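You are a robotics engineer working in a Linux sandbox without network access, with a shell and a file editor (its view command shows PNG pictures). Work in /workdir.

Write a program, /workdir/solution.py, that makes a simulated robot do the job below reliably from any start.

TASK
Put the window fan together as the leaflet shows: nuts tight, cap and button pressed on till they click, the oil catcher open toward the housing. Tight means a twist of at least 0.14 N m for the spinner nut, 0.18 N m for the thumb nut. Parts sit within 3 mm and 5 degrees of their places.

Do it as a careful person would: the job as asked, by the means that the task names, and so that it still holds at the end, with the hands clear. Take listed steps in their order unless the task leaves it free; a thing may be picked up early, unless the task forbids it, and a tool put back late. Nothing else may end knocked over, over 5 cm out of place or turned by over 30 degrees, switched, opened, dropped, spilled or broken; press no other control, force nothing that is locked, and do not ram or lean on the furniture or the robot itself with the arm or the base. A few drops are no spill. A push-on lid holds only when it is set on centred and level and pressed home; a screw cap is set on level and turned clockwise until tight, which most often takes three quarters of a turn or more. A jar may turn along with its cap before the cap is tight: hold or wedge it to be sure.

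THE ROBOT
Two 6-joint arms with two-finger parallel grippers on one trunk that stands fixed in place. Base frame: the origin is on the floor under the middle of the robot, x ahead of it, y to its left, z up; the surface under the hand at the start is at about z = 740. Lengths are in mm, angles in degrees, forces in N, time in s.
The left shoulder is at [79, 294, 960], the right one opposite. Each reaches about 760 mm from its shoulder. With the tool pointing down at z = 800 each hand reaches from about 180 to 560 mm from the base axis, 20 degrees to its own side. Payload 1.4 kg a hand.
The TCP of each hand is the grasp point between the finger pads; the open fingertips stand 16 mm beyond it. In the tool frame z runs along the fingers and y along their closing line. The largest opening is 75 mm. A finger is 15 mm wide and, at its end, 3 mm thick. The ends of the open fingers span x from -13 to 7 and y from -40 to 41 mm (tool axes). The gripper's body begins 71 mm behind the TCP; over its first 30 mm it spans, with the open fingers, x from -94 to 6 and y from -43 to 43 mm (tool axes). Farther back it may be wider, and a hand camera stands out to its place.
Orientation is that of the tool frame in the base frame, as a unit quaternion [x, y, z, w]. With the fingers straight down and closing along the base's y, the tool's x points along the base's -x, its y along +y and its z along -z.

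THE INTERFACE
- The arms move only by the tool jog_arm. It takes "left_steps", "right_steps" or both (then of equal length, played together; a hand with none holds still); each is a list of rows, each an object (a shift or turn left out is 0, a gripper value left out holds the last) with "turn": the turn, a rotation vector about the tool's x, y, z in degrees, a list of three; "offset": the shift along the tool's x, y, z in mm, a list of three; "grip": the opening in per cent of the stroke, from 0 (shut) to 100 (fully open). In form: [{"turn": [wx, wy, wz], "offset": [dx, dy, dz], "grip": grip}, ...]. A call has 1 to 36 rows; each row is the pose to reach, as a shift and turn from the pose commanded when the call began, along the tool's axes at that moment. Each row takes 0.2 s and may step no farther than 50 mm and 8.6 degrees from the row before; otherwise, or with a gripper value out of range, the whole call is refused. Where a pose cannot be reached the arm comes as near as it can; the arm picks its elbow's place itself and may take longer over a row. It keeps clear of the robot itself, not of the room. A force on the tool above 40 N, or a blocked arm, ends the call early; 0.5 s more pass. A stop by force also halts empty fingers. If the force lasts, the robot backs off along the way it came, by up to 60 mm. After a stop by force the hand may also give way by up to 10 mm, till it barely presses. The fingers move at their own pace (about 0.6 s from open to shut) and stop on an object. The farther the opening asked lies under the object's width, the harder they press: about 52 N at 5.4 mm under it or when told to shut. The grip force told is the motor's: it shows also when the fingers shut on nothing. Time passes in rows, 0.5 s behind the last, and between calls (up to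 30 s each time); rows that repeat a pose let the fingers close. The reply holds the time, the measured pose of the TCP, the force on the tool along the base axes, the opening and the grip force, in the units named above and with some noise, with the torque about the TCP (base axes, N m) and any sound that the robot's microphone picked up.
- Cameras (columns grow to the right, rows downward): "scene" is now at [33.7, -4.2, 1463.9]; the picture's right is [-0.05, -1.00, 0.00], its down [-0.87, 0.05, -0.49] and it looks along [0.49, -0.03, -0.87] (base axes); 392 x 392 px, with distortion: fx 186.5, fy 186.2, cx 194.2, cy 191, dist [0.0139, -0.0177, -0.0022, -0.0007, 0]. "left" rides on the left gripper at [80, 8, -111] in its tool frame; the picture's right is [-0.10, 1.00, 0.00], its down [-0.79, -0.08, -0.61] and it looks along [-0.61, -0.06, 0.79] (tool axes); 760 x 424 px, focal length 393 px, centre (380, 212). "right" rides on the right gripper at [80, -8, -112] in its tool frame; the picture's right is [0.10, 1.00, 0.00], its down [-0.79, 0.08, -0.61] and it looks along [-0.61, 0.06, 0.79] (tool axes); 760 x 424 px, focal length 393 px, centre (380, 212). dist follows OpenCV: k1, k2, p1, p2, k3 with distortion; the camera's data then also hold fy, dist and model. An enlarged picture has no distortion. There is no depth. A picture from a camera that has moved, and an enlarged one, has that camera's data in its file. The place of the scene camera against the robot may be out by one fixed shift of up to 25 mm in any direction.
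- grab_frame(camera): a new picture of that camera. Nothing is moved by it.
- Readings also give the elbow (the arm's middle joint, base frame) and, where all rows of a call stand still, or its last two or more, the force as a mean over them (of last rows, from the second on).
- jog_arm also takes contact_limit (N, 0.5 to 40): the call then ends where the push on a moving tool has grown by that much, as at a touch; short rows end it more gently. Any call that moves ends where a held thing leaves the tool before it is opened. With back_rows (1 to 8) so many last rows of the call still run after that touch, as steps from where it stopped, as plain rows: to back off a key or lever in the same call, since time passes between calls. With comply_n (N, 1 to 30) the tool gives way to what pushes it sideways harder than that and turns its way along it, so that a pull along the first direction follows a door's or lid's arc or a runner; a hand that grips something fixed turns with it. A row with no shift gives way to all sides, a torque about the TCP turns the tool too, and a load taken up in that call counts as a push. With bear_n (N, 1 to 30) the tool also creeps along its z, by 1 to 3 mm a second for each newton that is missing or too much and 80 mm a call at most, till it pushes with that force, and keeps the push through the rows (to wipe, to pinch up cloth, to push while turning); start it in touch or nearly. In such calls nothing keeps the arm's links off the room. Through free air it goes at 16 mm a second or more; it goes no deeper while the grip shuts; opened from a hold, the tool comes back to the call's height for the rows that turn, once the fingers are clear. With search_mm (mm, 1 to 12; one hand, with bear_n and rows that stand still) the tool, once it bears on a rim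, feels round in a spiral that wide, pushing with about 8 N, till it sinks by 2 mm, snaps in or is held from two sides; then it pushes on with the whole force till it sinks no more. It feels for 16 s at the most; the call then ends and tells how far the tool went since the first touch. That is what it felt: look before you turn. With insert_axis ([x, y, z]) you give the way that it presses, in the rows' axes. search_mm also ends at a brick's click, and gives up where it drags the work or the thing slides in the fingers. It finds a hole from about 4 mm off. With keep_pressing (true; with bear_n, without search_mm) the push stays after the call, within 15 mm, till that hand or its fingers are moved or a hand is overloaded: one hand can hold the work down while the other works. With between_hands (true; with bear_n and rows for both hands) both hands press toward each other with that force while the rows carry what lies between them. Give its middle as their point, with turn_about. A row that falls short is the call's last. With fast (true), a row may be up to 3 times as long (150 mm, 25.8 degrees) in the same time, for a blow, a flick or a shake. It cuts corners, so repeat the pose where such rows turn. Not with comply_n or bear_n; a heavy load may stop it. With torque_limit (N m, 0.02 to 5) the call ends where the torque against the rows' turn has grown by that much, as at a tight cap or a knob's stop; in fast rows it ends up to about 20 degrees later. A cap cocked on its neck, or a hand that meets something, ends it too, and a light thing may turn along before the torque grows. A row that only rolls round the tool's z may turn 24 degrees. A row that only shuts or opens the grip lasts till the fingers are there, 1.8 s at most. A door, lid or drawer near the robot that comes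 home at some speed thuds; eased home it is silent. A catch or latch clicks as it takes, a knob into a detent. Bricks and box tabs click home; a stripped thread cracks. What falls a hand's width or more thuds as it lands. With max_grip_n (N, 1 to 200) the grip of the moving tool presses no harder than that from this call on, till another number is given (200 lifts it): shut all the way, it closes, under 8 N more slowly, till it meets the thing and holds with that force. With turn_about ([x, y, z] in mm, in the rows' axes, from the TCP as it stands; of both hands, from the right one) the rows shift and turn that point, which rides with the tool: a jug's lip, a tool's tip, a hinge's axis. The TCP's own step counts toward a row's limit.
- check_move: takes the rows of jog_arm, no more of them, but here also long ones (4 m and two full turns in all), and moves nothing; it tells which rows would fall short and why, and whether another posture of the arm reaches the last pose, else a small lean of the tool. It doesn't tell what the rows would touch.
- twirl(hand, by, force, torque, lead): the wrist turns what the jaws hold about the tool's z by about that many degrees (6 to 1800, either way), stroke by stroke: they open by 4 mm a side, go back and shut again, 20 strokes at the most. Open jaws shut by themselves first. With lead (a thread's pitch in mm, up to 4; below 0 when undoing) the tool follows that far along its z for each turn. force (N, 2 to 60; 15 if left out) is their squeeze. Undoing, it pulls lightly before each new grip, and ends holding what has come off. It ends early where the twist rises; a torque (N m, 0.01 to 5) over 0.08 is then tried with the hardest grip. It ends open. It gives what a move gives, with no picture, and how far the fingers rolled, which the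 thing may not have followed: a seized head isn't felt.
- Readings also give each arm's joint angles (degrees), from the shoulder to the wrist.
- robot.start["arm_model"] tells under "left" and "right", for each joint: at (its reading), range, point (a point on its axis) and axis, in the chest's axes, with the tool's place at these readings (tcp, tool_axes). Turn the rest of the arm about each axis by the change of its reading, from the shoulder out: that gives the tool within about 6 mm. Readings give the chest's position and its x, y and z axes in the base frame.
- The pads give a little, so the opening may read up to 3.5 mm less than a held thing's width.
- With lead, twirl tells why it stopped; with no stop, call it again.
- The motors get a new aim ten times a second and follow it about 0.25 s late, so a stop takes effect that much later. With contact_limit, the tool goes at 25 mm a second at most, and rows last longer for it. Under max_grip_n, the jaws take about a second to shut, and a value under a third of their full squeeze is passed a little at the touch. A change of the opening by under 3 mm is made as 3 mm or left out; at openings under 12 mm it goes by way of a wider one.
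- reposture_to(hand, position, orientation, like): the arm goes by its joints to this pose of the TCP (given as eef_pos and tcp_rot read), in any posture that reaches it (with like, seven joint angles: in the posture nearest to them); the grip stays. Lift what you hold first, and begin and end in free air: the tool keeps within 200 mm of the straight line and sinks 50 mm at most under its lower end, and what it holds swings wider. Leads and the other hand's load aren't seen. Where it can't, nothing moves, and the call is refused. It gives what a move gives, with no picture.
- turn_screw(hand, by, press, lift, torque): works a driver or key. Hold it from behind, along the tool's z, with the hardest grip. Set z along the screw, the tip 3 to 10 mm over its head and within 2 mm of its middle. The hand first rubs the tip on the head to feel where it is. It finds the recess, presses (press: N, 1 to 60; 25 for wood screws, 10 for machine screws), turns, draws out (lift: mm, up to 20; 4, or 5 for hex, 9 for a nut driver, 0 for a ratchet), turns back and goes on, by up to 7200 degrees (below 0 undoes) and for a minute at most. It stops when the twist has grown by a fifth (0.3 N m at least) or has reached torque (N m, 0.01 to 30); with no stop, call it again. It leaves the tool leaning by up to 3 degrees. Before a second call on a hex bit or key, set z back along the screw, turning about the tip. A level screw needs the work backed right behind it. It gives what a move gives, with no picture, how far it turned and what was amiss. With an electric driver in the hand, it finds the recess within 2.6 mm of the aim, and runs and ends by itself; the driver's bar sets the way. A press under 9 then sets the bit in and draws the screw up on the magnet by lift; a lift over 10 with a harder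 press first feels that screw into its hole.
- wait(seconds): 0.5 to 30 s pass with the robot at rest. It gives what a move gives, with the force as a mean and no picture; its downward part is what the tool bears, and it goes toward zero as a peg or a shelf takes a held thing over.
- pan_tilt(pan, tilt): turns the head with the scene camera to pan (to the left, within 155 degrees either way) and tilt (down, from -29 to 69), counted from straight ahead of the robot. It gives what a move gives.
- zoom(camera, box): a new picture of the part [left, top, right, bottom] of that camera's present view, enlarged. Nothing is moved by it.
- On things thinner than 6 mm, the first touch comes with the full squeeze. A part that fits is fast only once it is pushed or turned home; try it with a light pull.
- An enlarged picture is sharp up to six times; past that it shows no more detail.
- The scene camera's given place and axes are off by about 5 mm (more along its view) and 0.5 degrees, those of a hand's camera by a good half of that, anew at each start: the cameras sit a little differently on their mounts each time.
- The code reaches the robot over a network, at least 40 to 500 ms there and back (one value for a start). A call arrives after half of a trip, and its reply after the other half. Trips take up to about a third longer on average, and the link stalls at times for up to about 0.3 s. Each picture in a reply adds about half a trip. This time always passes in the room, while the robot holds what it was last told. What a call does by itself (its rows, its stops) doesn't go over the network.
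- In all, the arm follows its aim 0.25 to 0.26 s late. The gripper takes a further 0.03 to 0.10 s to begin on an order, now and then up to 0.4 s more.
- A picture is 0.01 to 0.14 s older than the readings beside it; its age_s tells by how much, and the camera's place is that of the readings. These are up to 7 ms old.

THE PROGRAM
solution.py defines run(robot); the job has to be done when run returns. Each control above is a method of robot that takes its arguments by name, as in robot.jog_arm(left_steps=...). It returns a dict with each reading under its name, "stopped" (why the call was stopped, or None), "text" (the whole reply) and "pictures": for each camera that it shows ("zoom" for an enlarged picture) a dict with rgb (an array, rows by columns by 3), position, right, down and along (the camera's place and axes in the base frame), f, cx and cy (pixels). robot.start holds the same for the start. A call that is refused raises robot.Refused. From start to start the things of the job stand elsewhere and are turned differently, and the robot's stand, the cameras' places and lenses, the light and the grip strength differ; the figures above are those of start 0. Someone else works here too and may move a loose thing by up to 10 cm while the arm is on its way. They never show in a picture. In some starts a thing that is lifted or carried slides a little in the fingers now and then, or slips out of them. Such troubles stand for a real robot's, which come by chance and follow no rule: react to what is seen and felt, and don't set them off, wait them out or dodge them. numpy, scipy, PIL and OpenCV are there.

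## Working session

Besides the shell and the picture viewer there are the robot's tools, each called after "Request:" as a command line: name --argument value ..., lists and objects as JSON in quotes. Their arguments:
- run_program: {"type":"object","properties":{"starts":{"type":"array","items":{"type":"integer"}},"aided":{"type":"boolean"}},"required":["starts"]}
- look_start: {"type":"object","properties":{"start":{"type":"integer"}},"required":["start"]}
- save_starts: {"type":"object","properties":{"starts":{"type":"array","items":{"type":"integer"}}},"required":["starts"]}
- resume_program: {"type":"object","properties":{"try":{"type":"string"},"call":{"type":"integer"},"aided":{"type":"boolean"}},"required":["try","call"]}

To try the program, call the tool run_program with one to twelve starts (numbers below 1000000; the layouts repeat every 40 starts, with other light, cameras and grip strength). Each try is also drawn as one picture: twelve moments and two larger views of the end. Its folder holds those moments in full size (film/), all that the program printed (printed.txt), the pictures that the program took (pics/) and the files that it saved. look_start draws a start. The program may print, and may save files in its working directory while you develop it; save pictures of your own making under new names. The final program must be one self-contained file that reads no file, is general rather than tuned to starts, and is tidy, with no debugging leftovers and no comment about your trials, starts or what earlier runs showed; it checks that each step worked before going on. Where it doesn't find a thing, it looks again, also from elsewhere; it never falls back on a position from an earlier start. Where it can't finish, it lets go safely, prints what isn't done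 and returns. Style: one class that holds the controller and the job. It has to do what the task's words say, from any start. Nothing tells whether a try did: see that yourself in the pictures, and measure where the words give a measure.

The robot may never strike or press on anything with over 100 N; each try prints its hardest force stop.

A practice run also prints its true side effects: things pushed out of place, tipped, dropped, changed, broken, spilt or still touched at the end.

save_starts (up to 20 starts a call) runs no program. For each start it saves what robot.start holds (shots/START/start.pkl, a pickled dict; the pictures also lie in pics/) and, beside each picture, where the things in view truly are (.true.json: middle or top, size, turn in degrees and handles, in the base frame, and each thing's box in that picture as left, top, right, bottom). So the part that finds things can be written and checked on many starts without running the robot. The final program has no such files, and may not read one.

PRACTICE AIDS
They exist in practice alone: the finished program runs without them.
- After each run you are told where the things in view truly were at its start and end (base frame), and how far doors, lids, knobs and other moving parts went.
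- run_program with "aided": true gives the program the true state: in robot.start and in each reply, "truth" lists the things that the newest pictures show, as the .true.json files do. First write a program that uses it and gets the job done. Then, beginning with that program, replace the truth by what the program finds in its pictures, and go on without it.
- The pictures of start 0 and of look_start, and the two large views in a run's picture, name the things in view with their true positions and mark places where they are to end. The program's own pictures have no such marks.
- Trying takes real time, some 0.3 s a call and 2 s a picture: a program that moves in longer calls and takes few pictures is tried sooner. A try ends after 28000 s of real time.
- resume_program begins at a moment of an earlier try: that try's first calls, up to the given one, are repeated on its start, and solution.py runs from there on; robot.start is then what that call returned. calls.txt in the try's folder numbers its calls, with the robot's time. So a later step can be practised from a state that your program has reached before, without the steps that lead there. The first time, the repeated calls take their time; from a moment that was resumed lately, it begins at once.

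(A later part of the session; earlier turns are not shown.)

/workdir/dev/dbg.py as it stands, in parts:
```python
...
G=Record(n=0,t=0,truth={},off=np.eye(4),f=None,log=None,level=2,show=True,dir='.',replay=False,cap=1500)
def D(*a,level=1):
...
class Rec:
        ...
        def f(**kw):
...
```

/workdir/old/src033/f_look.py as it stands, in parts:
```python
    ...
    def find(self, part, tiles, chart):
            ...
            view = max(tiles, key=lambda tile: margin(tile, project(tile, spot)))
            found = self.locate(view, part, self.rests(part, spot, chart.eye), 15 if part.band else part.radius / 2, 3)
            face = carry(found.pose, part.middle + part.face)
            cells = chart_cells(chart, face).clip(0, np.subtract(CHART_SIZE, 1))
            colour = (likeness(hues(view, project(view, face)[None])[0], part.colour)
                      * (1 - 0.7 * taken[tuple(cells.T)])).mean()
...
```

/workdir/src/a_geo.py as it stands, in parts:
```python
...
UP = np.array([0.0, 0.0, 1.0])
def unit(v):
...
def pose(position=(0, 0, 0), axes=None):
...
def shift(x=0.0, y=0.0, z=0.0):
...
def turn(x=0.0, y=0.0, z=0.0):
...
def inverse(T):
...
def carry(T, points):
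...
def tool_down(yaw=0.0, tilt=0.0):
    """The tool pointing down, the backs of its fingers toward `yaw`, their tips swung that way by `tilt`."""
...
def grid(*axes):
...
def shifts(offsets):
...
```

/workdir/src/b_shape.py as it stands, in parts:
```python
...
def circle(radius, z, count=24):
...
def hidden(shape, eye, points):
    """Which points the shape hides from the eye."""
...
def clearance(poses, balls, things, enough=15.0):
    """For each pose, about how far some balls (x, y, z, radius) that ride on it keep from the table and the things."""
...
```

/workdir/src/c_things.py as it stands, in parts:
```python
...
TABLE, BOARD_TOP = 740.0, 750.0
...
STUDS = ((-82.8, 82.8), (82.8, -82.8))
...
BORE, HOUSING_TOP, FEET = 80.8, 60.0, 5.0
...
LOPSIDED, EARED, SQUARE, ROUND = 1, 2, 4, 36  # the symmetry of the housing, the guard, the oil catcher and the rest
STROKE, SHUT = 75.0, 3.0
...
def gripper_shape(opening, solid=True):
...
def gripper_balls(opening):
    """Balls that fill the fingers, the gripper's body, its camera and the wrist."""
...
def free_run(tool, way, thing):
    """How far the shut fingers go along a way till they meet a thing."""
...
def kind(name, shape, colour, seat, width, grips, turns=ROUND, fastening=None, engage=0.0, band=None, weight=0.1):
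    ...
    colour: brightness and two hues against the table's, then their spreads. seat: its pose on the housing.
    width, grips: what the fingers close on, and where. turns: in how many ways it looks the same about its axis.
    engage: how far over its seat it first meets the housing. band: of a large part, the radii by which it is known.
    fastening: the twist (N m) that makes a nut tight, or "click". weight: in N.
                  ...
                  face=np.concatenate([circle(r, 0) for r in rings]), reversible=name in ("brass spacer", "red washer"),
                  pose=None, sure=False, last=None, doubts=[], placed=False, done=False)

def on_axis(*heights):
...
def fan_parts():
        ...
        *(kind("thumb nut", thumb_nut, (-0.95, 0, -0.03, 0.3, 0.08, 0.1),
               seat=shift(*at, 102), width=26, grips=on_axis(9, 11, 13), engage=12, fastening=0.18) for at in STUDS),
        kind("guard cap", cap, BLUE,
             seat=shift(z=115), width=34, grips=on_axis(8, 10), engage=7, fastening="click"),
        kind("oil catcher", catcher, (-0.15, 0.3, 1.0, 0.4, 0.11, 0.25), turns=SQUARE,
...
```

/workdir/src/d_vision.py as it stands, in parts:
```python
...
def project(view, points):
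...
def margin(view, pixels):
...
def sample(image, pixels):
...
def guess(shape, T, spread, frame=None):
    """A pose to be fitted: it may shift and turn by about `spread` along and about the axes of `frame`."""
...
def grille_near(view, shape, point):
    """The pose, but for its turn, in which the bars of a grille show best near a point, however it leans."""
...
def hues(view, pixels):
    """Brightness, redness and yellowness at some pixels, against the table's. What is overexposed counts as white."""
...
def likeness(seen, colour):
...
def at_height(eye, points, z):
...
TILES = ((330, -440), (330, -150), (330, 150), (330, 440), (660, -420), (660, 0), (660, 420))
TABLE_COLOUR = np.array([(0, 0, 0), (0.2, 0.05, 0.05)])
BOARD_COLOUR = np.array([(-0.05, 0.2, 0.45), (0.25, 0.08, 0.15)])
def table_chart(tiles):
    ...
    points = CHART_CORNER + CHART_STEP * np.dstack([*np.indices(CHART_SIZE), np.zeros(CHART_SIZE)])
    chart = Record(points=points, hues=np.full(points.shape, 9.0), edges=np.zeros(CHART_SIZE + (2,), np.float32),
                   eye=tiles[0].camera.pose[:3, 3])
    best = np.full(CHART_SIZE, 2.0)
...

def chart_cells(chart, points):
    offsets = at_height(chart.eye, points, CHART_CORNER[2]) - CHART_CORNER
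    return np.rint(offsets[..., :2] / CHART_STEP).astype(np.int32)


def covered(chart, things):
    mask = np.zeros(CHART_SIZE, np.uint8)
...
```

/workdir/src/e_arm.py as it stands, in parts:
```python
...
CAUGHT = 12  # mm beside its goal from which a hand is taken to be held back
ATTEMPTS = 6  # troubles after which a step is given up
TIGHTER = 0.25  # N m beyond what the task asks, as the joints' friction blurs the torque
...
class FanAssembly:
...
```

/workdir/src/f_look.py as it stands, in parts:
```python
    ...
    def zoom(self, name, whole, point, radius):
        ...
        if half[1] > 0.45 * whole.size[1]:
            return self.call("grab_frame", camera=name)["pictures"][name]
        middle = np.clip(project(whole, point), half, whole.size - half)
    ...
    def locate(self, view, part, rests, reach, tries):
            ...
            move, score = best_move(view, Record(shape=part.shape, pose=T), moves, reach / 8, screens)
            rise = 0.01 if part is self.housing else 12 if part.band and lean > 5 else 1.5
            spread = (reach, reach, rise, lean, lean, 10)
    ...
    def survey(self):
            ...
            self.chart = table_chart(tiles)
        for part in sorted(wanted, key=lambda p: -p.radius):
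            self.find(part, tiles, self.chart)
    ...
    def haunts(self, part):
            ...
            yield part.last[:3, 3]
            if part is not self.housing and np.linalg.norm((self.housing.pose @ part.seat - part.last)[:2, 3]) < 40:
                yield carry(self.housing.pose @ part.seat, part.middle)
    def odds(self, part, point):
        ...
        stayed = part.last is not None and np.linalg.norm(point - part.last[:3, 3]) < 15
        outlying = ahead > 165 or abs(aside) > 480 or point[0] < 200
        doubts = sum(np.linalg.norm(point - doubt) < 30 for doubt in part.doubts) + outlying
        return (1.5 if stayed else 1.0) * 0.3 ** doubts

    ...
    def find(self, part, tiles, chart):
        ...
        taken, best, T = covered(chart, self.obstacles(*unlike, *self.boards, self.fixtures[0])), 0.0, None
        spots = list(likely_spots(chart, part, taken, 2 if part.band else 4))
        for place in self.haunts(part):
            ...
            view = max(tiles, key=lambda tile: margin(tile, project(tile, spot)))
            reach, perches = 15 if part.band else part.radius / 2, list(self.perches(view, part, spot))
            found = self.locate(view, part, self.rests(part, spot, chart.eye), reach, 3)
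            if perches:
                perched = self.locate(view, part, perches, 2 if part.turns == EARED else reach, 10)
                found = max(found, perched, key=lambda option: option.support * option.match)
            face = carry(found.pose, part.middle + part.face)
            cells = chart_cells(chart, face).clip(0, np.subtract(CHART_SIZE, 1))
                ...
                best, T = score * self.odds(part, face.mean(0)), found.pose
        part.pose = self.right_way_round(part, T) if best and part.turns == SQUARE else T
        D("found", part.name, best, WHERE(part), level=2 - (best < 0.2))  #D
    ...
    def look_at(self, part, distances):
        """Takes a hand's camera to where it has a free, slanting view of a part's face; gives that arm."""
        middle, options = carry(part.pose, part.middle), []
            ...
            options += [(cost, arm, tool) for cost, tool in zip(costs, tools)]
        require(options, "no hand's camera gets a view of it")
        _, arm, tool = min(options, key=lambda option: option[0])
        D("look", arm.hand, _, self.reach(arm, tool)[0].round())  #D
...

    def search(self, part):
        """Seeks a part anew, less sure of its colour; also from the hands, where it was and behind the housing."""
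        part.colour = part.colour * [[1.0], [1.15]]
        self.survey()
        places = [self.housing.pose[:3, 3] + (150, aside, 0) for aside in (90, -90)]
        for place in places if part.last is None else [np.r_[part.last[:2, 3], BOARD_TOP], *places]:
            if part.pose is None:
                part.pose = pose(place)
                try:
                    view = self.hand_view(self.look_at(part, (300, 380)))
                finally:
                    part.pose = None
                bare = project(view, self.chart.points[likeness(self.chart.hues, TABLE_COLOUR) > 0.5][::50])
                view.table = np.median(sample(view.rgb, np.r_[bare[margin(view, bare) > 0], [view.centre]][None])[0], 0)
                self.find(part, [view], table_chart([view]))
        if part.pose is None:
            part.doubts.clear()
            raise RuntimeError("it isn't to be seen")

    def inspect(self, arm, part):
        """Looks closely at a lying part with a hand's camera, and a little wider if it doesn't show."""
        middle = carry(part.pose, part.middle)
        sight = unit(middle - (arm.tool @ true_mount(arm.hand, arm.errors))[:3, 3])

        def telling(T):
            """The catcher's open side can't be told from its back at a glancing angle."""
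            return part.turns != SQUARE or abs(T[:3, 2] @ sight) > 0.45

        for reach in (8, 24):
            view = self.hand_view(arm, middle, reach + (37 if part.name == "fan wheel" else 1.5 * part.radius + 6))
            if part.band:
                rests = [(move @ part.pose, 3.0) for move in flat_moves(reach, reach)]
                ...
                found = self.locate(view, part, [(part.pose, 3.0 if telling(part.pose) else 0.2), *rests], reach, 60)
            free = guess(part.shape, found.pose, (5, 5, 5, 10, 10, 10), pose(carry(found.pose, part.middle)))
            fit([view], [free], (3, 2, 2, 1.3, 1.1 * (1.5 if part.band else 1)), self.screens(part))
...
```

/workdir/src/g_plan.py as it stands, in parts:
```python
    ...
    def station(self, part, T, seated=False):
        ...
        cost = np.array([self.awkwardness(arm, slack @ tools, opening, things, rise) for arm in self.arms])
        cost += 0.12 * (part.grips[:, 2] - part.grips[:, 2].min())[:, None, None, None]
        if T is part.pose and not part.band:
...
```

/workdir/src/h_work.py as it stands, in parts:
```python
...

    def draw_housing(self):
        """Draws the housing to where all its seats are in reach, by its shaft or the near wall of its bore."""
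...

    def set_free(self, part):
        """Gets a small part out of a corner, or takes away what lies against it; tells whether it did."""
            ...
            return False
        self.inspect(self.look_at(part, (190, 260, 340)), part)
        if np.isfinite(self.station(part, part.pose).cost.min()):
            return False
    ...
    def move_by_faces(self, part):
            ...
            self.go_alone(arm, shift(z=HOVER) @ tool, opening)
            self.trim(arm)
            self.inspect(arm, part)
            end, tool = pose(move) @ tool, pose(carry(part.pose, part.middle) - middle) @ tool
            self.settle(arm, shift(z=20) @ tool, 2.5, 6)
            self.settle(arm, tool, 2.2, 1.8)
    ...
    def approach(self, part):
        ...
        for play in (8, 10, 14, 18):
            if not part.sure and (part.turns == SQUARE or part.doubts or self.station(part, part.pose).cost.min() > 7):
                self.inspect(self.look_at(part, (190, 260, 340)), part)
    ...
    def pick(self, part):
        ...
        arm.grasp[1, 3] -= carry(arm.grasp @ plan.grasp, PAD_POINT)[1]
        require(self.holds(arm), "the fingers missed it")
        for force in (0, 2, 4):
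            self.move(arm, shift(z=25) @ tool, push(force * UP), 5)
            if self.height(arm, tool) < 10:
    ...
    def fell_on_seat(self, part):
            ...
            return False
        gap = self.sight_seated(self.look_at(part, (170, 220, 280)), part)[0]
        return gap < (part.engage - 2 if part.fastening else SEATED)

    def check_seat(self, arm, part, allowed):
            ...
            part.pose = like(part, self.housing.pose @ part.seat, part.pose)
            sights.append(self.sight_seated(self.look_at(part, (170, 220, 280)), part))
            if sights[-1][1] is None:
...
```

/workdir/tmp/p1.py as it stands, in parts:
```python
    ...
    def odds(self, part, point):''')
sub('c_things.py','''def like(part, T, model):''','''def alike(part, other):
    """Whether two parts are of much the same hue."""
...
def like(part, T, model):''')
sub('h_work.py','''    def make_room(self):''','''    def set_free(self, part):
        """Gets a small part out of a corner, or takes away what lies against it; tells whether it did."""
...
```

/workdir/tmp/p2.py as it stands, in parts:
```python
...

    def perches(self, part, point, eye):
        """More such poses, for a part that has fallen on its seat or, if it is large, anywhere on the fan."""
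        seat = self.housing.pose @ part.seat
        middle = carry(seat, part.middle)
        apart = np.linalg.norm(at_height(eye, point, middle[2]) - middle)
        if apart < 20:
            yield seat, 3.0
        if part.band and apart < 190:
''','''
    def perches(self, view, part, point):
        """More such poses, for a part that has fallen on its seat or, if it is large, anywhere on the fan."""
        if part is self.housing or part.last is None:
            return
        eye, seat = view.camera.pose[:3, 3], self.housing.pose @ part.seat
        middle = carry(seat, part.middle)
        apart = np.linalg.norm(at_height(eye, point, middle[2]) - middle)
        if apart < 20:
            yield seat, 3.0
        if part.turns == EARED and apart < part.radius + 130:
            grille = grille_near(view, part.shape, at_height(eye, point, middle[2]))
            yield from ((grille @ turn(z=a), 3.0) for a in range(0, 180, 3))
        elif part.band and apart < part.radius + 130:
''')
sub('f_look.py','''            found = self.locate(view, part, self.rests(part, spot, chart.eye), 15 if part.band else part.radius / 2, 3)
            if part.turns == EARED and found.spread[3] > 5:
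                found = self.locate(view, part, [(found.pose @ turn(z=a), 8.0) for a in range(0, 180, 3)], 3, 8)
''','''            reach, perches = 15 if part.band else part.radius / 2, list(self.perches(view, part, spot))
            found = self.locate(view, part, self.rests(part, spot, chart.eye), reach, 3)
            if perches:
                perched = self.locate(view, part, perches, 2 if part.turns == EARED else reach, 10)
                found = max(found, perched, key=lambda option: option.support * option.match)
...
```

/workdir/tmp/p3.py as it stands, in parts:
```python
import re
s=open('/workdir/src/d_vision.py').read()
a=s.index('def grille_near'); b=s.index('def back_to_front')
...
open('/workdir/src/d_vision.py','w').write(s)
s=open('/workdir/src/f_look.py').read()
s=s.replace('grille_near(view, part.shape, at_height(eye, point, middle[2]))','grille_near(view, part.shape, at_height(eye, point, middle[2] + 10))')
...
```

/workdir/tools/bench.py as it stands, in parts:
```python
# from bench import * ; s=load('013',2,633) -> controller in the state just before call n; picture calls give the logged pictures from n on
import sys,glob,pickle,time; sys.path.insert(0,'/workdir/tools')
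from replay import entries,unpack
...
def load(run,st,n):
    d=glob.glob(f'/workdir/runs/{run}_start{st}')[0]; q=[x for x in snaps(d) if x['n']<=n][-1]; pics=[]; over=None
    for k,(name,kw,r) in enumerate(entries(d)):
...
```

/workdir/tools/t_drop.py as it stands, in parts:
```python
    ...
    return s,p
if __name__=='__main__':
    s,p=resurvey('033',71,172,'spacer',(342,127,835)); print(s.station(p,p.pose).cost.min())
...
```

View /workdir/tmp/m.jpg

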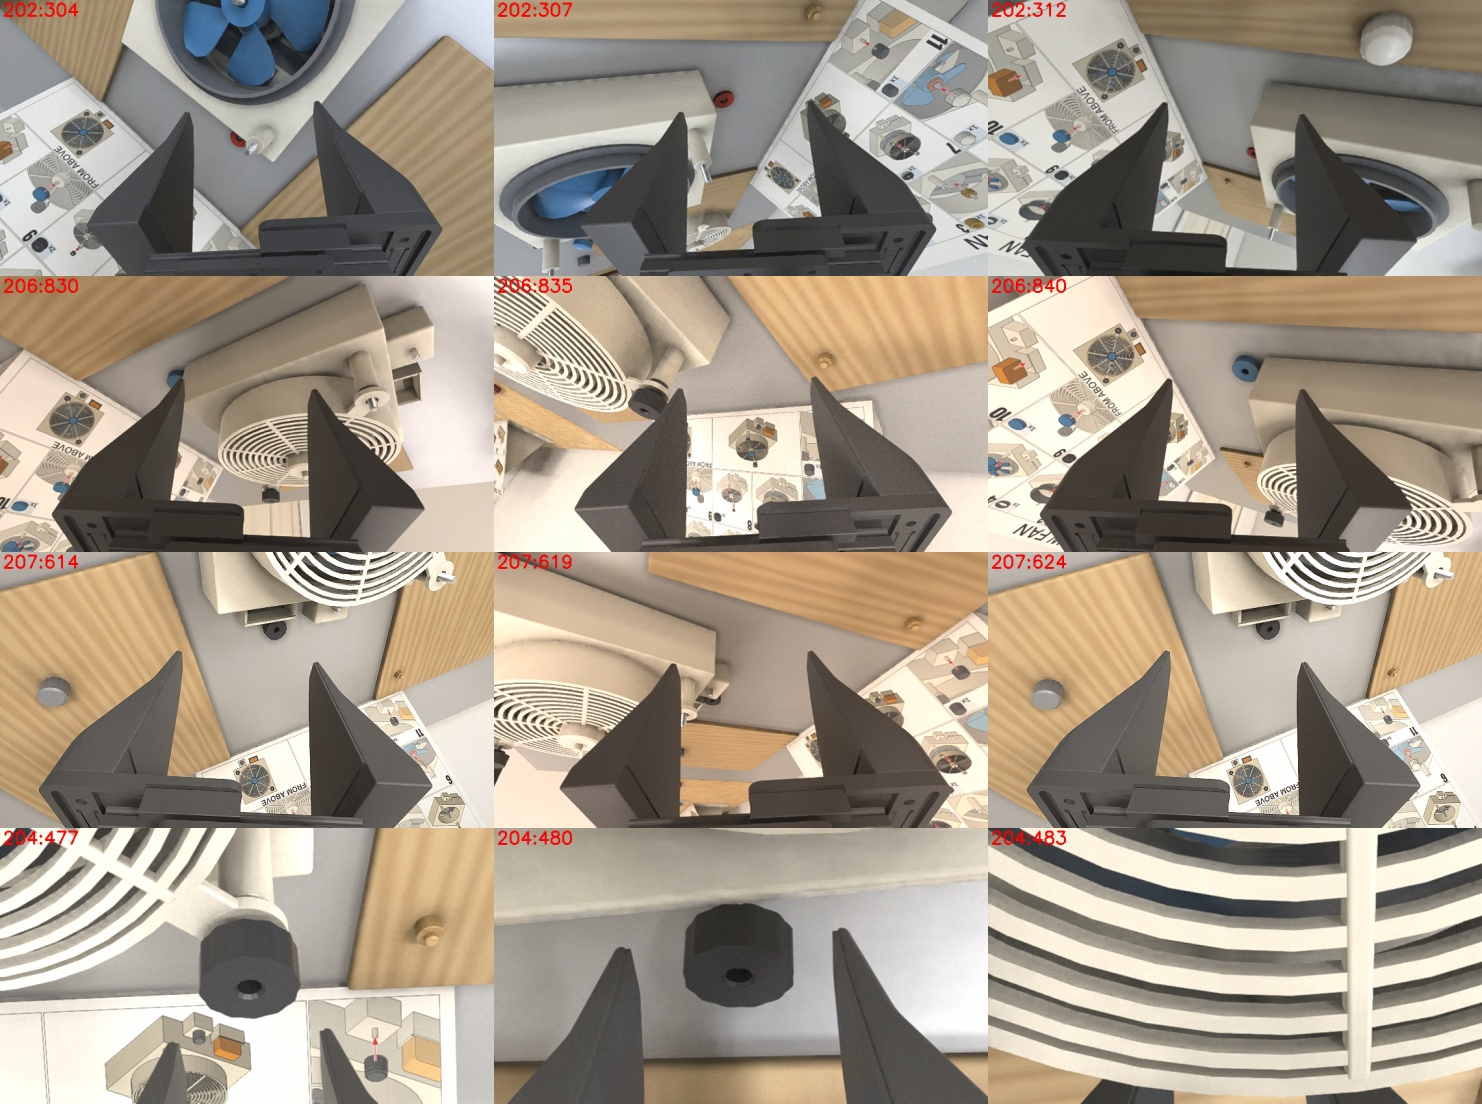

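```bash
cd /workdir
for a in "202 307" "202 334" "206 840" "206 869" "207 614" "207 641"; do set -- $a; echo "== $a"; tools/l.sh 034 $1 $2 $2 all | cut -c1-150 | head -12; done; tools/l.sh 034 202 330 350 | cut -c1-150
```

```text
== 202 307
307.   options 0/0:0,0.00
307.   spot red washer [659.39 -492.84] match 0.00 colour 0.00
307.   options 1/-53:66,0.91
307.   spot red washer [608. 115.] match 0.91 colour 0.11
307 found red washer 0.00 NONE
307 look right 4.14 [18. 49. 63. 48. -11. -57.]
== 202 334
334.   options 0/-89:83,0.97 0/-114:83,0.97 0/-13:83,0.97
334.   free 82.96 83.04 [0. -0.2 -0.3 -0. -0.1 -0. ]
334 inspect red washer 0.97 [615.9 100.3 741.8] tilt 0 dir -89 yaw -0.0 | err [ 0.4 -0.3 -0.2] tilt 0 yaw -104.0
334 plan red washer inf direct inf pick inf place 1.37 True
334 TROUBLE no hand can take it as it lies
== 206 840
840.   options 0/0:0,0.00 180/0:0,0.00 90/0:0,0.00
840.   spot guard cap [522.56 961.26] match 0.00 colour 0.00
840.   options 180/70:57,0.94 1/-111:47,0.95 93/-116:29,0.76
840.   spot guard cap [609.5 -80. ] match 0.94 colour 0.05
840.   options 180/9:31,0.80 0/-178:26,0.79 89/147:27,0.78
840.   spot guard cap [821. -84.5] match 0.80 colour 0.01
840 found guard cap 0.00 NONE
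840 TROUBLE it isn't to be seen
== 206 869
869.   options 180/107:50,0.81 180/108:50,0.80 180/103:50,0.80
869.   free 49.99 49.76 [0. -0. 0. -0. -0. -0.]
869 inspect guard cap 0.81 [610.1 -75.2 746.9] tilt 180 dir 107 yaw 180.0 | err [ 0.1 -1.7 -0.1] tilt 180 yaw 65.0
869 plan guard cap inf direct inf pick inf place 4.08 True
869 TROUBLE no hand can take it as it lies
== 207 614
614.   options 88/-92:-20,0.03 89/-120:-23,0.01 0/124:-25,0.01
614.   spot thumb nut [654.38 -117.34] match 0.03 colour 0.01
614.   options 0/0:0,0.00 180/0:0,0.00 90/0:0,0.00
614.   spot thumb nut [756.5 -461. ] match 0.00 colour 0.94
614.   options 0/0:0,0.00 0/0:0,0.00 180/0:0,0.00
614.   spot thumb nut [738.5 -416. ] match 0.00 colour 0.60
614.   options 0/0:0,0.00 180/0:0,0.00 90/0:0,0.00
614.   spot thumb nut [911. -275.] match 0.00 colour 0.75
614.   options 0/0:0,0.00 180/0:0,0.00 90/0:0,0.00
614.   spot thumb nut [687.5 -470. ] match 0.00 colour 0.85
614 found thumb nut 0.00 NONE
614 look left 3.85 [-25. 36. 79. 49. 14. 36.]
== 207 641
641.   options 0/-150:19,0.57 180/-105:21,0.42 86/-171:8,0.53
641.   free 18.51 23.71 [1.9 -0.9 -3. -2.2 -0.7 -0. ]
641 inspect thumb nut 1.00 [ 504.7 -390.5 749.5] tilt 2 dir 117 yaw -30.5 | err [ -7.7 -248.8 1.5] tilt 0 yaw -158.0
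641 plan thumb nut inf direct inf pick inf place 3.40 True
641 TROUBLE no hand can take it as it lies
332 found red washer 0.10 [615.2 100.4 741.1] tilt 0 dir -51 yaw -0.0 | err [-0.3 -0.2 -0.9] tilt 0 yaw -104.0
332 look left 4.78 [-16. 38. 71. 48. 1. 95.]
334 inspect red washer 0.97 [615.9 100.3 741.8] tilt 0 dir -89 yaw -0.0 | err [ 0.4 -0.3 -0.2] tilt 0 yaw -104.0
334 plan red washer inf direct inf pick inf place 1.37 True
334 TROUBLE no hand can take it as it lies
345 watch 0.92 [457.8 38.1 804.5] tilt 0 dir -160 yaw -86.9 | err [-0.6 0.2 5.5] tilt 0 yaw -87.0
345 found red washer 0.00 NONE
345 look left 4.76 [-6. 46. 66. 48. 23. 98.]
348 found red washer 0.09 [616.7 98.7 741.6] tilt 0 dir -94 yaw 0.0 | err [ 1.2 -1.9 -0.4] tilt 0 yaw -104.0
348 look left 5.14 [-3. 46. 63. 53. 24. 102.]
350 inspect red washer 0.98 [616.8 99.6 741.7] tilt 0 dir -117 yaw -0.0 | err [ 1.3 -1. -0.3] tilt 0 yaw -104.0
350 plan red washer inf direct inf pick inf place 1.37 True
350 TROUBLE no hand can take it as it lies
```

```bash
cd /workdir
cp -r src old/src034; cat > tools/t_h.py <<'E'
from bench import *
for st,n,name,k,xyz in ((202,307,'washer',0,(615.2,100.4,741.5)),(206,840,'cap',1,(610,-75,747)),(207,614,'nut',1,(512,-142,748)),(207,624,'nut',1,(512,-142,748))):
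    s=load('034',st,n); p=s.P[name]; view=s.hand_view(s.arms[k])
    bare=project(view,grid(range(650,720,10),np.arange(-90,90,10)+s.housing.pose[1,3],(740,))); view.table=np.median(sample(view.rgb,bare[None])[0],0)
    h=hues(view,project(view,p.face+xyz)[None])[0]; print(st,view.table,np.median(h,0),h.std(0),p.colour.ravel(), np.median(hues(view,project(view,circle(30,0)+xyz)[None])[0],0))
E
cd tools; python3 t_h.py
```

```text
202 [136.53 138.13 139.17] [-0.8  0.8  0.5] [0.16 0.05 0.04] [-0.42  0.86  0.6   0.3   0.2   0.2 ] [0.01 0.01 0.01]
206 [182.04 168.77 155.82] [-0.59 -0.29 -0.36] [0.35 0.03 0.03] [-0.17 -0.48 -0.53  0.35  0.15  0.15] [-0.12 -0.   -0.  ]
207 [190.46 182.05 170.35] [-0.97  0.   -0.02] [0.38 0.02 0.06] [-0.95  0.   -0.03  0.3   0.08  0.1 ] [-0.02 -0.   -0.  ]
207 [200.32 191.21 179.44] [-1.    0.   -0.02] [0.42 0.02 0.04] [-0.95  0.   -0.03  0.3   0.08  0.1 ] [-0.02 -0.   -0.  ]
```

```bash
cd /workdir && cat > tmp/p4.py <<'E'
import sys; sys.path.insert(0,'/workdir/tools')
from sub import sub, fn
fn('d_vision.py','chart_cells','''
def chart_cells(chart, points):
    below_the_eye = np.minimum(points, (np.inf, np.inf, chart.eye[2] - 20))
    offsets = at_height(chart.eye, below_the_eye, CHART_CORNER[2]) - CHART_CORNER
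    return np.rint(offsets[..., :2] / CHART_STEP).astype(np.int32)
''')
sub('c_things.py','pose=None, sure=False, last=None, doubts=[], placed=False, done=False)','pose=None, sure=False, lost=False, last=None, doubts=[], placed=False, done=False)')
sub('c_things.py','''               seat=shift(*at, 102), width=26, grips=on_axis(9, 11, 13), engage=12, fastening=0.18) for at in STUDS),''',
'''               seat=shift(*at, 102), width=26, grips=on_axis(9, 6.5, 11, 13), engage=12, fastening=0.18)
          for at in STUDS),''')
sub('c_things.py','grips=on_axis(8, 10), engage=7','grips=on_axis(8, 3.5, 10), engage=7')
sub('c_things.py','''    width, grips: what the fingers close on, and where. turns: in how many ways it looks the same about its axis.
''','''    width, grips: what the fingers close on, and where; the best place comes first, the highest last.
    turns: in how many ways it looks the same about its axis.
''')
sub('g_plan.py','cost += 0.12 * (part.grips[:, 2] - part.grips[:, 2].min())[:, None, None, None]','''over_best = part.grips[:, 2] - part.grips[0, 2]
        cost += np.maximum(0.12 * over_best, -0.5 * over_best)[:, None, None, None]''')
fn('f_look.py','perches','''
    def perches(self, part, point, eye):
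        """More such poses, for a part that has fallen: on its seat, or leaning on anything along the line of sight."""
        seat = self.housing.pose @ part.seat
        middle = carry(seat, part.middle)
        if np.linalg.norm(at_height(eye, point, middle[2]) - middle) < 20:
            yield seat, 3.0
        if part.band:
            tilts = np.r_[on_axis(0), circle(10, 0, 6), circle(20, 0, 12), circle(31, 0, 18), circle(45, 0, 18)]
            lyings = [turn(*tilt) for tilt in tilts]
        else:
            lyings = [lying for lying, _ in rest_turns(part)] + [turn(*tilt) for tilt in circle(150, 0, 8)]
        line = shifts(at_height(eye, point, np.arange(TABLE + 150, TABLE, -2)[:, None]))
        balls = np.array([(*p, 0) for p in part.shape.edges[::3, :3] if np.hypot(*p[:2]) < part.radius + 1])
        for lying in lyings:
            poses = line @ lying @ pose(-part.middle)
            free = clearance(poses, balls, self.obstacles(part, *self.fixtures), 1) > -1
            yield from ((T, PERCH_LEAN) for T in poses[:-1][free[:-1] & ~free[1:]])

    def locate_fallen(self, view, part, point, eye, found):
        """Tries the poses in which a fallen part may lie; gives the best guess, unless the one found is better."""
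        perches, options = list(self.perches(part, point, eye)), [found]
        if perches:
            options.append(self.locate(view, part, perches, 15 if part.band else 7, 25))
        if part.turns == EARED:
            grille = grille_near(view, part.shape, carry(options[-1].pose, part.shape.bars.mean(0)))
            options += [self.locate(view, part, [(T @ turn(z=a), 3.0) for a in range(0, 180, 3)], 2, 10)
                        for T in (grille, options[-1].pose)]
        return max(options, key=lambda option: option.support * option.match * (1.1 if option is found else 1))
''')
sub('f_look.py','rise = 0.01 if part is self.housing else 12 if part.band and lean > 5 else 1.5','rise = 0.01 if part is self.housing else 0.7 * reach if lean == PERCH_LEAN else 1.5')
sub('e_arm.py','ATTEMPTS = 6','PERCH_LEAN = 12.0  # degrees by which a fallen part may lean off the pose that is tried for it\nATTEMPTS = 6')
sub('f_look.py','key=lambda p: -p.radius):','key=lambda p: (p.lost, -p.radius)):')
sub('f_look.py','''            reach, perches = 15 if part.band else part.radius / 2, list(self.perches(view, part, spot))
            found = self.locate(view, part, self.rests(part, spot, chart.eye), reach, 3)
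            if perches:
                perched = self.locate(view, part, perches, 2 if part.turns == EARED else reach, 10)
                found = max(found, perched, key=lambda option: option.support * option.match)
''','''            found = self.locate(view, part, self.rests(part, spot, chart.eye), 15 if part.band else part.radius / 2, 3)
            if part.lost:
                found = self.locate_fallen(view, part, spot, chart.eye, found)
''')
sub('f_look.py','''            if part is not self.housing and np.linalg.norm((self.housing.pose @ part.seat - part.last)[:2, 3]) < 40:''','''            if part.lost and np.linalg.norm((self.housing.pose @ part.seat - part.last)[:2, 3]) < 40:''')
sub('f_look.py','''        return (1.5 if stayed else 1.0) * 0.3 ** doubts''','''        vacant = all(np.linalg.norm(carry(other.pose, other.middle) - point) > 12 or other.placed or other.band
                     for other in self.parts if other.pose is not None)
        return vacant * (1.5 if stayed else 1.0) * 0.3 ** doubts''')
fn('f_look.py','search','''
    def search(self, part):
        """Seeks a part anew, less sure of its colour; also from the hands, where it was and round the housing."""
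        part.colour, part.lost = part.colour * [[1.0], [1.15]], True
        self.survey()
        places = [self.housing.pose[:3, 3] + (ahead, aside, 0)
                  for ahead, aside in ((150, 90), (150, -90), (0, 150), (0, -150))]
        for place in places if part.last is None else [np.r_[part.last[:2, 3], BOARD_TOP], *places]:
            if part.pose is None:
                part.pose = pose(place)
                try:
                    arm = self.look_at(part, (300, 380))
                finally:
                    part.pose = None
                self.find_from_hand(arm, part)
        if part.pose is None:
            part.doubts.clear()
            raise RuntimeError("it isn't to be seen")

    def find_from_hand(self, arm, part):
        view, local = self.hand_view(arm), inverse(arm.tool)
        bare = project(view, self.chart.points[likeness(self.chart.hues, TABLE_COLOUR) > 0.5][::50])
        view.table = np.median(sample(view.rgb, np.r_[bare[margin(view, bare) > 0], [view.centre]][None])[0], 0)
        chart = table_chart([view])
        behind = hidden(gripper_shape(STROKE - 3), carry(local, chart.eye), carry(local, chart.points.reshape(-1, 3)))
        chart.hues[behind.reshape(CHART_SIZE)] = UNSEEN
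        self.find(part, [view], chart)
''')
sub('d_vision.py','np.full(points.shape, 9.0), edges=np.zeros(CHART_SIZE + (2,), np.float32),\n                   eye=tiles[0].camera.pose[:3, 3])','np.full(points.shape, UNSEEN), edges=np.zeros(CHART_SIZE + (2,), np.float32),\n                   eye=tiles[0].camera.pose[:3, 3])')
sub('d_vision.py','TABLE_COLOUR = np','UNSEEN = 9.0  # a hue unlike any\nTABLE_COLOUR = np')
sub('f_look.py','''        for reach in (8, 24):
            view = self.hand_view(arm, middle, reach + (37 if part.name == "fan wheel" else 1.5 * part.radius + 6))
''','''        fallen, size = part.lost and not part.sure, 37 if part.name == "fan wheel" else 1.5 * part.radius + 6
        for reach in (8, 24):
            view = self.hand_view(arm, middle, size + reach + 25 * fallen)
''')
sub('f_look.py','''            free = guess(part.shape, found.pose, (5, 5, 5, 10, 10, 10)''','''            if fallen:
                found = self.locate_fallen(view, part, middle, self.chart.eye, found)
            free = guess(part.shape, found.pose, (5, 5, 5, 10, 10, 10)''')
sub('h_work.py','''            if not part.sure and (part.turns == SQUARE or part.doubts or self.station(part, part.pose).cost.min() > 7):''','''            if not part.sure and (part.turns == SQUARE or part.lost or self.station(part, part.pose).cost.min() > 7):''')
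sub('h_work.py','''            self.trim(arm)
            self.inspect(arm, part)
            change''','''            self.trim(arm)
            if not part.sure or self.hidden_share(arm, part, arm.tool[None]) < 0.6:
                self.inspect(arm, part)
            change''')
sub('h_work.py','''        require(self.holds(arm), "the fingers missed it")
''','''        require(self.holds(arm), "the fingers missed it")
        part.lost = False
''')
E
python3 tmp/p4.py; cat > tools/t_d2.py <<'E'
from bench import *
import io
def logs(d): return [(k,name,kw) for k,(name,kw,r) in enumerate(entries(d))]
def case(run,st,drop,idx,looks=(),inspects=()):
    d=f'/workdir/runs/{run}_start{st}'; L=logs(d); n=next(k for k,name,kw in L if k>drop and name=='grab_frame' and kw['camera']=='scene')
    last=[x for x in snaps(d) if x['n']<=drop][-1]['parts'][idx][0]
    s=load(run,st,n); s.park=lambda *a:None; p=s.parts[idx]; p.pose=None; p.last=last; p.colour=p.colour*[[1],[1.15]]; p.lost=True
    G.f=io.StringIO(); t=time.time(); s.survey()
    for m in (*looks,*inspects):
        q=load(run,st,m); q.chart=s.chart; q.parts=s.parts; arm=q.arms[L[m][2]['camera']=='right']
        try:
            if m in looks: p.pose=None; q.find_from_hand(arm,p)
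            elif p.pose is not None: q.inspect(arm,p)
        except RuntimeError: pass
    print('==',st,p.name,round(time.time()-t),'s', 'station', p.pose is not None and s.station(p,p.pose).cost.min())
    print('\n'.join(re.sub(r' yaw [-0-9.]*','',l) for l in G.f.getvalue().split('\n') if p.name in l and 'spot' not in l),flush=True)
    return s,p
C={1:(200,281,2,(),(298,)),2:(201,167,0,(),(184,)),3:(202,287,3,(307,),(334,)),4:(203,468,5,(),(483,)),5:(205,234,1,(),(249,)),6:(206,816,8,(840,),(869,)),7:(206,948,9,(),(977,)),
8:(207,371,4,(),(385,)),9:(207,597,7,(614,624),()),10:(208,508,5,(522,),()),11:(209,717,8,(),(734,)),12:(203,623,10,(),(641,)),13:(205,422,10,(),(441,)),14:(209,557,6,(),())}
if __name__=='__main__':
    for k in sys.argv[1:]: case('034',*C[int(k)])
E
cd tools; (python3 t_d2.py 1 2 3 4 5 6 7 > ../tmp/o1.txt 2>&1 &) ; python3 t_d2.py 8 9 10 11 12 13 14 > ../tmp/o2.txt 2>&1; sleep 20; cat ../tmp/o1.txt ../tmp/o2.txt
```

```text
== 200 fan wheel 7 s station 2.885567387400972
287. found fan wheel 0.20 [516.5 -38.5 795. ] tilt 57 dir -32 | err [ 43.3 30.4 -13. ] tilt 59
298 inspect fan wheel 0.72 [479.7 -38.7 847.8] tilt 39 dir 164 | err [-0.5 33.2 38.8] tilt 49
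== 201 brass spacer 6 s station 1.4311981341880022
173. found brass spacer 0.47 [453.9 138.8 756.3] tilt 0 dir -154 | err [ 16.7 5.9 -29.7] tilt 0
184 inspect brass spacer 1.00 [437.4 132. 785.4] tilt 0 dir -171 | err [ 0.3 -0.8 -0.6] tilt 0
== 202 red washer 8 s station inf
293 found red washer 0.05 [ 520.8 -610.8 750.2] tilt 51 dir -91 | err [ -93. -711.5 8.2] tilt 0
307. found red washer 0.29 [614.5 101.1 741.6] tilt 1 dir -53 | err [-1. 0.6 -0.4] tilt 0
334 inspect red washer 0.97 [616. 100.1 741.6] tilt 0 dir -92 | err [ 0.5 -0.4 -0.4] tilt 0
== 203 fan guard 37 s station 4.604251215233519
471. found fan guard 0.42 [ 595.9 -110. 811.1] tilt 29 dir -25 | err [ 1.3 0.1 -1.9] tilt 29
483 inspect fan guard 0.81 [ 595.3 -109.9 812.2] tilt 29 dir -25 | err [ 0.7 0.2 -0.8] tilt 29
== 205 grease ring 12 s station 1.8678955899689487
237. found grease ring 0.53 [516. 91.1 794.4] tilt 12 dir 6 | err [-2.1 0.8 3.4] tilt 11
249 inspect grease ring 0.96 [518. 90.6 790.2] tilt 11 dir 6 | err [-0.1 0.4 -0.8] tilt 11
== 206 guard cap 8 s station inf
819 found guard cap 0.00 NONE
840 found guard cap 0.15 [610.6 -74.6 745.3] tilt 180 dir 70 | err [ 0.6 -1.1 -1.7] tilt 180
869 inspect guard cap 0.81 [610. -74.7 746.4] tilt 179 dir 103 | err [ 0.1 -1.1 -0.6] tilt 180
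== 206 oil catcher 6 s station 3.3837244649745095
954. found oil catcher 0.67 [349. 36.2 793.5] tilt 88 dir -178 | err [ 1.4 0.6 -3.5] tilt 0
977 inspect oil catcher 0.92 [347.1 35.6 797.6] tilt 91 dir 2 | err [-0.5 0. 0.6] tilt 0
== 207 spinner nut 9 s station False
374 found spinner nut 0.14 [247.1 506.5 755.9] tilt 75 dir -0 | err [-88.7 659.8 -36.1] tilt 166
385 MISS spinner nut 0.50
385 MISS spinner nut 0.51
== 207 thumb nut 9 s station 2.4708167376235526
603 found thumb nut 0.07 [ 178.6 -507. 751.8] tilt 54 dir -89 | err [ -89.5 -341.3 -108.2] tilt 0
614. found thumb nut 0.49 [ 510.9 -143. 747.9] tilt 0 dir 8 | err [ 0. -1.3 -0.1] tilt 0
624. found thumb nut 0.50 [ 511.1 -142.8 748.1] tilt 0 dir 19 | err [ 0.3 -1.2 0.1] tilt 0
== 208 fan guard 50 s station 5.123152256911713
511 found fan guard 0.04 [446.6 565.6 831. ] tilt 44 dir -7 | err [-133.4 669.7 17. ] tilt 30
522 found fan guard 0.15 [585.1 -65.2 823.8] tilt 31 dir -27 | err [ 2.8 38.4 9.8] tilt 30
== 209 guard cap 6 s station 4.176735896856712
723. found guard cap 0.77 [ 530.2 -102.1 853.8] tilt 180 dir 1 | err [ 2.8 0.6 -3.2] tilt 179
734 inspect guard cap 0.90 [ 528.5 -101.8 854.9] tilt 180 dir 54 | err [ 1.1 0.9 -2.1] tilt 179
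== 203 speed button 9 s station inf
629. found speed button 0.29 [354.8 -61.1 775.2] tilt 146 dir 80 | err [ 1.1 0.4 -2.8] tilt 144
641 inspect speed button 0.81 [353.1 -59.8 777. ] tilt 144 dir 93 | err [-0.6 1.7 -1. ] tilt 144
== 205 speed button 9 s station False
428. found speed button 0.26 [386.3 23.4 756.5] tilt 50 dir -14 | err [ 34.4 169. -20.5] tilt 91
441 MISS speed button 0.00
441 MISS speed button 0.00
== 209 thumb nut 5 s station 1.3958386903728297
560. found thumb nut 0.83 [ 423.8 -583.4 752.2] tilt 42 dir -91 | err [-3.1 -0.4 0.2] tilt 42
560 found thumb nut 0.07 [ 178.2 -501.2 752. ] tilt 55 dir -90 | err [-248.4 82.6 0. ] tilt 42
```

```bash
cd /workdir && cat > tmp/p5.py <<'E'
import sys; sys.path.insert(0,'/workdir/tools')
from sub import sub, fn
sub('f_look.py','''        require(options, "no hand's camera gets a view of it")
''','''        if not options:
            return None
''')
sub('f_look.py','''slanting view of a part's face; gives that arm."""''','''slanting view of a part's face; gives that arm or None."""''')
fn('f_look.py','search','''
    def examine(self, part):
        """Looks at a lying part from where it shows best."""
        arm = self.look_at(part, (190, 260, 340))
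        if not arm:
            self.forget(part, doubt=True)
            raise RuntimeError("no hand's camera gets a view of it")
        self.inspect(arm, part)

    def search(self, part):
        """Seeks a part anew, less sure of its colour; also from the hands, where it was and round the housing."""
        part.colour, part.lost = part.colour * [[1.0], [1.15]], True
        self.survey()
        best = part.merit, part.pose
        places = [self.housing.pose[:3, 3] + (ahead, aside, 0)
                  for ahead, aside in ((150, 90), (150, -90), (0, 150), (0, -150))]
        for place in places if part.last is None else [np.r_[part.last[:2, 3], BOARD_TOP], *places]:
            if best[0] < 0.2:
                part.pose = pose(place)
                try:
                    arm = self.look_at(part, (300, 380))
                finally:
                    part.pose = None
                if arm:
                    self.find_from_hand(arm, part)
                    best = max(best, (part.merit, part.pose), key=lambda option: option[0])
        part.pose = best[1]
        if part.pose is None:
            part.doubts.clear()
            raise RuntimeError("it isn't to be seen")
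''')
sub('c_things.py','pose=None, sure=False, lost=False,','pose=None, merit=0.0, sure=False, lost=False,')
sub('f_look.py','''        part.pose = self.right_way_round(part, T) if best and part.turns == SQUARE else T''','''        part.pose, part.merit = self.right_way_round(part, T) if best and part.turns == SQUARE else T, best''')
sub('f_look.py','''        outlying = ahead > 165 or abs(aside) > 480 or point[0] < 200
        doubts = sum(np.linalg.norm(point - doubt) < 30 for doubt in part.doubts) + outlying
''','''        outlying = ahead > 165 or abs(aside) > 480
        doubts = sum(np.linalg.norm(point - doubt) < 30 for doubt in part.doubts) + outlying + 2 * (point[0] < 200)
''')
sub('f_look.py','likely_spots(chart, part, taken, 2 if part.band else 4))','likely_spots(chart, part, taken, 2 if part.band else 9 if part.lost else 4))')
sub('h_work.py','''                self.inspect(self.look_at(part, (190, 260, 340)), part)
            plan''','''                self.examine(part)
            plan''')
sub('h_work.py','''        gap = self.sight_seated(self.look_at(part, (170, 220, 280)), part)[0]
        return gap < (part.engage - 2 if part.fastening else SEATED)''','''        arm = self.look_at(part, (170, 220, 280))
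        return bool(arm) and self.sight_seated(arm, part)[0] < (part.engage - 2 if part.fastening else SEATED)''')
sub('h_work.py','self.sight_seated(self.look_at(part, (170, 220, 280)), part))','self.sight_seated(self.look_at(part, (170, 220, 280)) or arm, part))')
fn('h_work.py','draw_housing','''
    def drag_housing(self, move):
        """Drags the housing by `move` or a part of it, by what stands in its middle or by the near wall of its bore."""
        middle, way, fan = self.housing.pose[:3, 3], unit(move), [thing.name for thing in self.fan(None)]
        height, opening = (121, 54) if "fan guard" in fan else (87, 22) if "fan wheel" in fan else (66, 22)
        leans = np.array([tool_down(*angles) for angles in grid(range(-30, 31, 10), range(0, 55, 5))])
        hooks = np.concatenate([pose(middle + way * out + 40 * UP) @ leans for out in (35, 45, 55)])
        hooks = hooks[clearance(hooks, gripper_balls(SHUT), [self.housing]) > 3]
        pinches, bare = pose(middle + height * UP) @ leans, len(fan) == 1
        for length, holds in itertools.product(np.linalg.norm(move) * np.array([1, 0.7, 0.4]),
                                               [hooks] * bool(bare and way[0] < -0.8 and len(hooks)) + [pinches]):
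            cost, arm, hold = self.easiest(holds, way * length, opening)
            if np.isfinite(cost):
                break
        require(np.isfinite(cost), "the housing is out of reach")
        slack = free_run(hold, way, self.housing) * bare
        D("hook", arm.hand, cost, self.reach(arm, hold)[0].round(), slack, length)  #D
        self.go_alone(arm, shift(z=40) @ hold, opening)
        require(not bare or self.sees_housing(arm), "the housing isn't where it was")
        self.move(arm, hold)
        self.grip(arm, SHUT)
        self.move(arm, pose(way * slack) @ hold, pace=4)
        moved = pose(way * self.shove(arm, way, length, 8.0))
        self.set_housing(moved @ self.housing.pose)
        self.move(arm, moved @ hold)
        self.grip(arm, opening)
        self.move(arm, shift(z=50) @ moved @ hold)
        self.park()
        self.watch_housing(40)

    def draw_housing(self):
        """Draws the housing to where all its seats are in reach."""
        for _ in range(5):
            middle = self.housing.pose[:3, 3]
            move = np.array([410 + 60 * self.housing.pose[0, 1], self.fixtures[1].pose[1, 3], middle[2]]) - middle
            if np.abs(move / (14, 30, 1)).max() < 1:
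                return
            self.drag_housing(move)
            self.survey()
''')
fn('h_work.py','set_free','''
    def hemmed_in(self, part):
        return not part.band and not np.isfinite(self.station(part, part.pose).cost.min())

    def set_free(self, part):
        """Gets a small part out of a corner, or takes away what lies against it; tells whether it did."""
        if not self.hemmed_in(part):
            return False
        self.examine(part)
        freed = self.hemmed_in(part) and (self.move_by_faces(part) or self.move_neighbour(part) or self.move_fan(part))
        if freed:
            self.survey()
        return freed

    def move_neighbour(self, part):
        """Takes a loose part that lies against this one to a free spot; tells whether there was one."""
        loose = self.obstacles(part, *self.fan(part), *self.boards, *self.fixtures)
        gaps = [np.linalg.norm((other.pose - part.pose)[:2, 3]) - other.radius - part.radius for other in loose]
        if min(gaps, default=np.inf) > 25:
            return False
        plan = self.pick(loose[np.argmin(gaps)])
        self.put_down(plan.arm, plan.end)
        return True

    def move_fan(self, part):
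        """Drags the fan away from a part that lies on the table beside it; tells whether that helps."""
        before, middle, best = self.housing.pose, carry(part.pose, part.middle), (np.inf, None)
        if middle[2] > BOARD_TOP + part.radius or np.linalg.norm(carry(inverse(before), middle)[:2]) < BORE:
            return False
        balls = np.pad(self.housing.shape.edges[:, :3], ((0, 0), (0, 1)))
        for move in grid((-70, -35, 0, 30), (-40, -20, 0, 20, 40), (0,)):
            if clearance((pose(move) @ before)[None], balls, self.obstacles(part, *self.fan(part))) > 2:
                self.set_housing(pose(move) @ before)
                cost = self.station(part, part.pose).cost.min() + np.linalg.norm(move) / 20
                best = (cost, move) if cost < best[0] else best
        self.set_housing(before)
        D("move_fan", *best)  #D
        if np.isfinite(best[0]):
            self.drag_housing(best[1])
        return np.isfinite(best[0])
''')
E
python3 tmp/p5.py; cd tools; cat > t_d3.py <<'E'
from t_d2 import *
for k in sys.argv[1:]:
    s,p=case('034',*C[int(k)]); G.f=sys.stdout; s.drag_housing=lambda m:None; t=time.time()
    if p.pose is not None and s.hemmed_in(p): print(s.move_fan(p),time.time()-t)
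    elif p.pose is not None:
        for q in s.parts[:C[int(k)][2]]: q.done=True
        try: s.plan(p)
        except RuntimeError as e: print(e)
E
(python3 t_d3.py 3 6 > ../tmp/o1.txt 2>&1 &) ; python3 t_d3.py 8 11 7 13 > ../tmp/o2.txt 2>&1; cat ../tmp/o1.txt ../tmp/o2.txt
```

```text
== 202 red washer 13 s station inf
293 found red washer 0.05 [ 520.8 -610.8 750.2] tilt 51 dir -91 | err [ -93. -711.5 8.2] tilt 0
307. found red washer 0.29 [614.5 101.1 741.6] tilt 1 dir -53 | err [-1. 0.6 -0.4] tilt 0
334 inspect red washer 0.97 [616. 100.1 741.6] tilt 0 dir -92 | err [ 0.5 -0.4 -0.4] tilt 0
334 move_fan 5.69 [-35. 0. 0.]
True 1.0917410850524902
== 206 guard cap 11 s station inf
819 found guard cap 0.00 NONE
840 found guard cap 0.15 [610.6 -74.6 745.3] tilt 180 dir 70 | err [ 0.6 -1.1 -1.7] tilt 180
869 inspect guard cap 0.81 [610. -74.7 746.4] tilt 179 dir 103 | err [ 0.1 -1.1 -0.6] tilt 180
869 move_fan 8.44 [-35. 0. 0.]
True 1.6571760177612305
== 207 spinner nut 15 s station False
374 found spinner nut 0.14 [247.1 506.5 755.9] tilt 75 dir -0 | err [-88.7 659.8 -36.1] tilt 166
385 MISS spinner nut 0.50
385 MISS spinner nut 0.51
== 209 guard cap 6 s station 4.176735896856712
723. found guard cap 0.77 [ 530.2 -102.1 853.8] tilt 180 dir 1 | err [ 2.8 0.6 -3.2] tilt 179
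734 inspect guard cap 0.90 [ 528.5 -101.8 854.9] tilt 180 dir 54 | err [ 1.1 0.9 -2.1] tilt 179
734 plan guard cap 25.75 direct inf pick 4.18 place 3.32 False
734   way left [0. 0. 3.5] -125 [-37. 43. 87. -6. 19. 12.] [-21. 52. 95. 45. 33. -62.]
== 206 oil catcher 6 s station 3.3837244649745095
954. found oil catcher 0.67 [349. 36.2 793.5] tilt 88 dir -178 | err [ 1.4 0.6 -3.5] tilt 0
977 inspect oil catcher 0.92 [347.1 35.6 797.6] tilt 91 dir 2 | err [-0.5 0. 0.6] tilt 0
977 plan oil catcher 8.03 direct 8.03 pick 3.38 place 3.43 True
977   way right [-11. 0. 13.] 125 [57. 36. 98. 28. 29. 48.] [57. 40. 98. 22. 29. 47.]
== 205 speed button 12 s station False
428. found speed button 0.26 [386.3 23.4 756.5] tilt 50 dir -14 | err [ 34.4 169. -20.5] tilt 91
441 MISS speed button 0.00
441 MISS speed button 0.00
```

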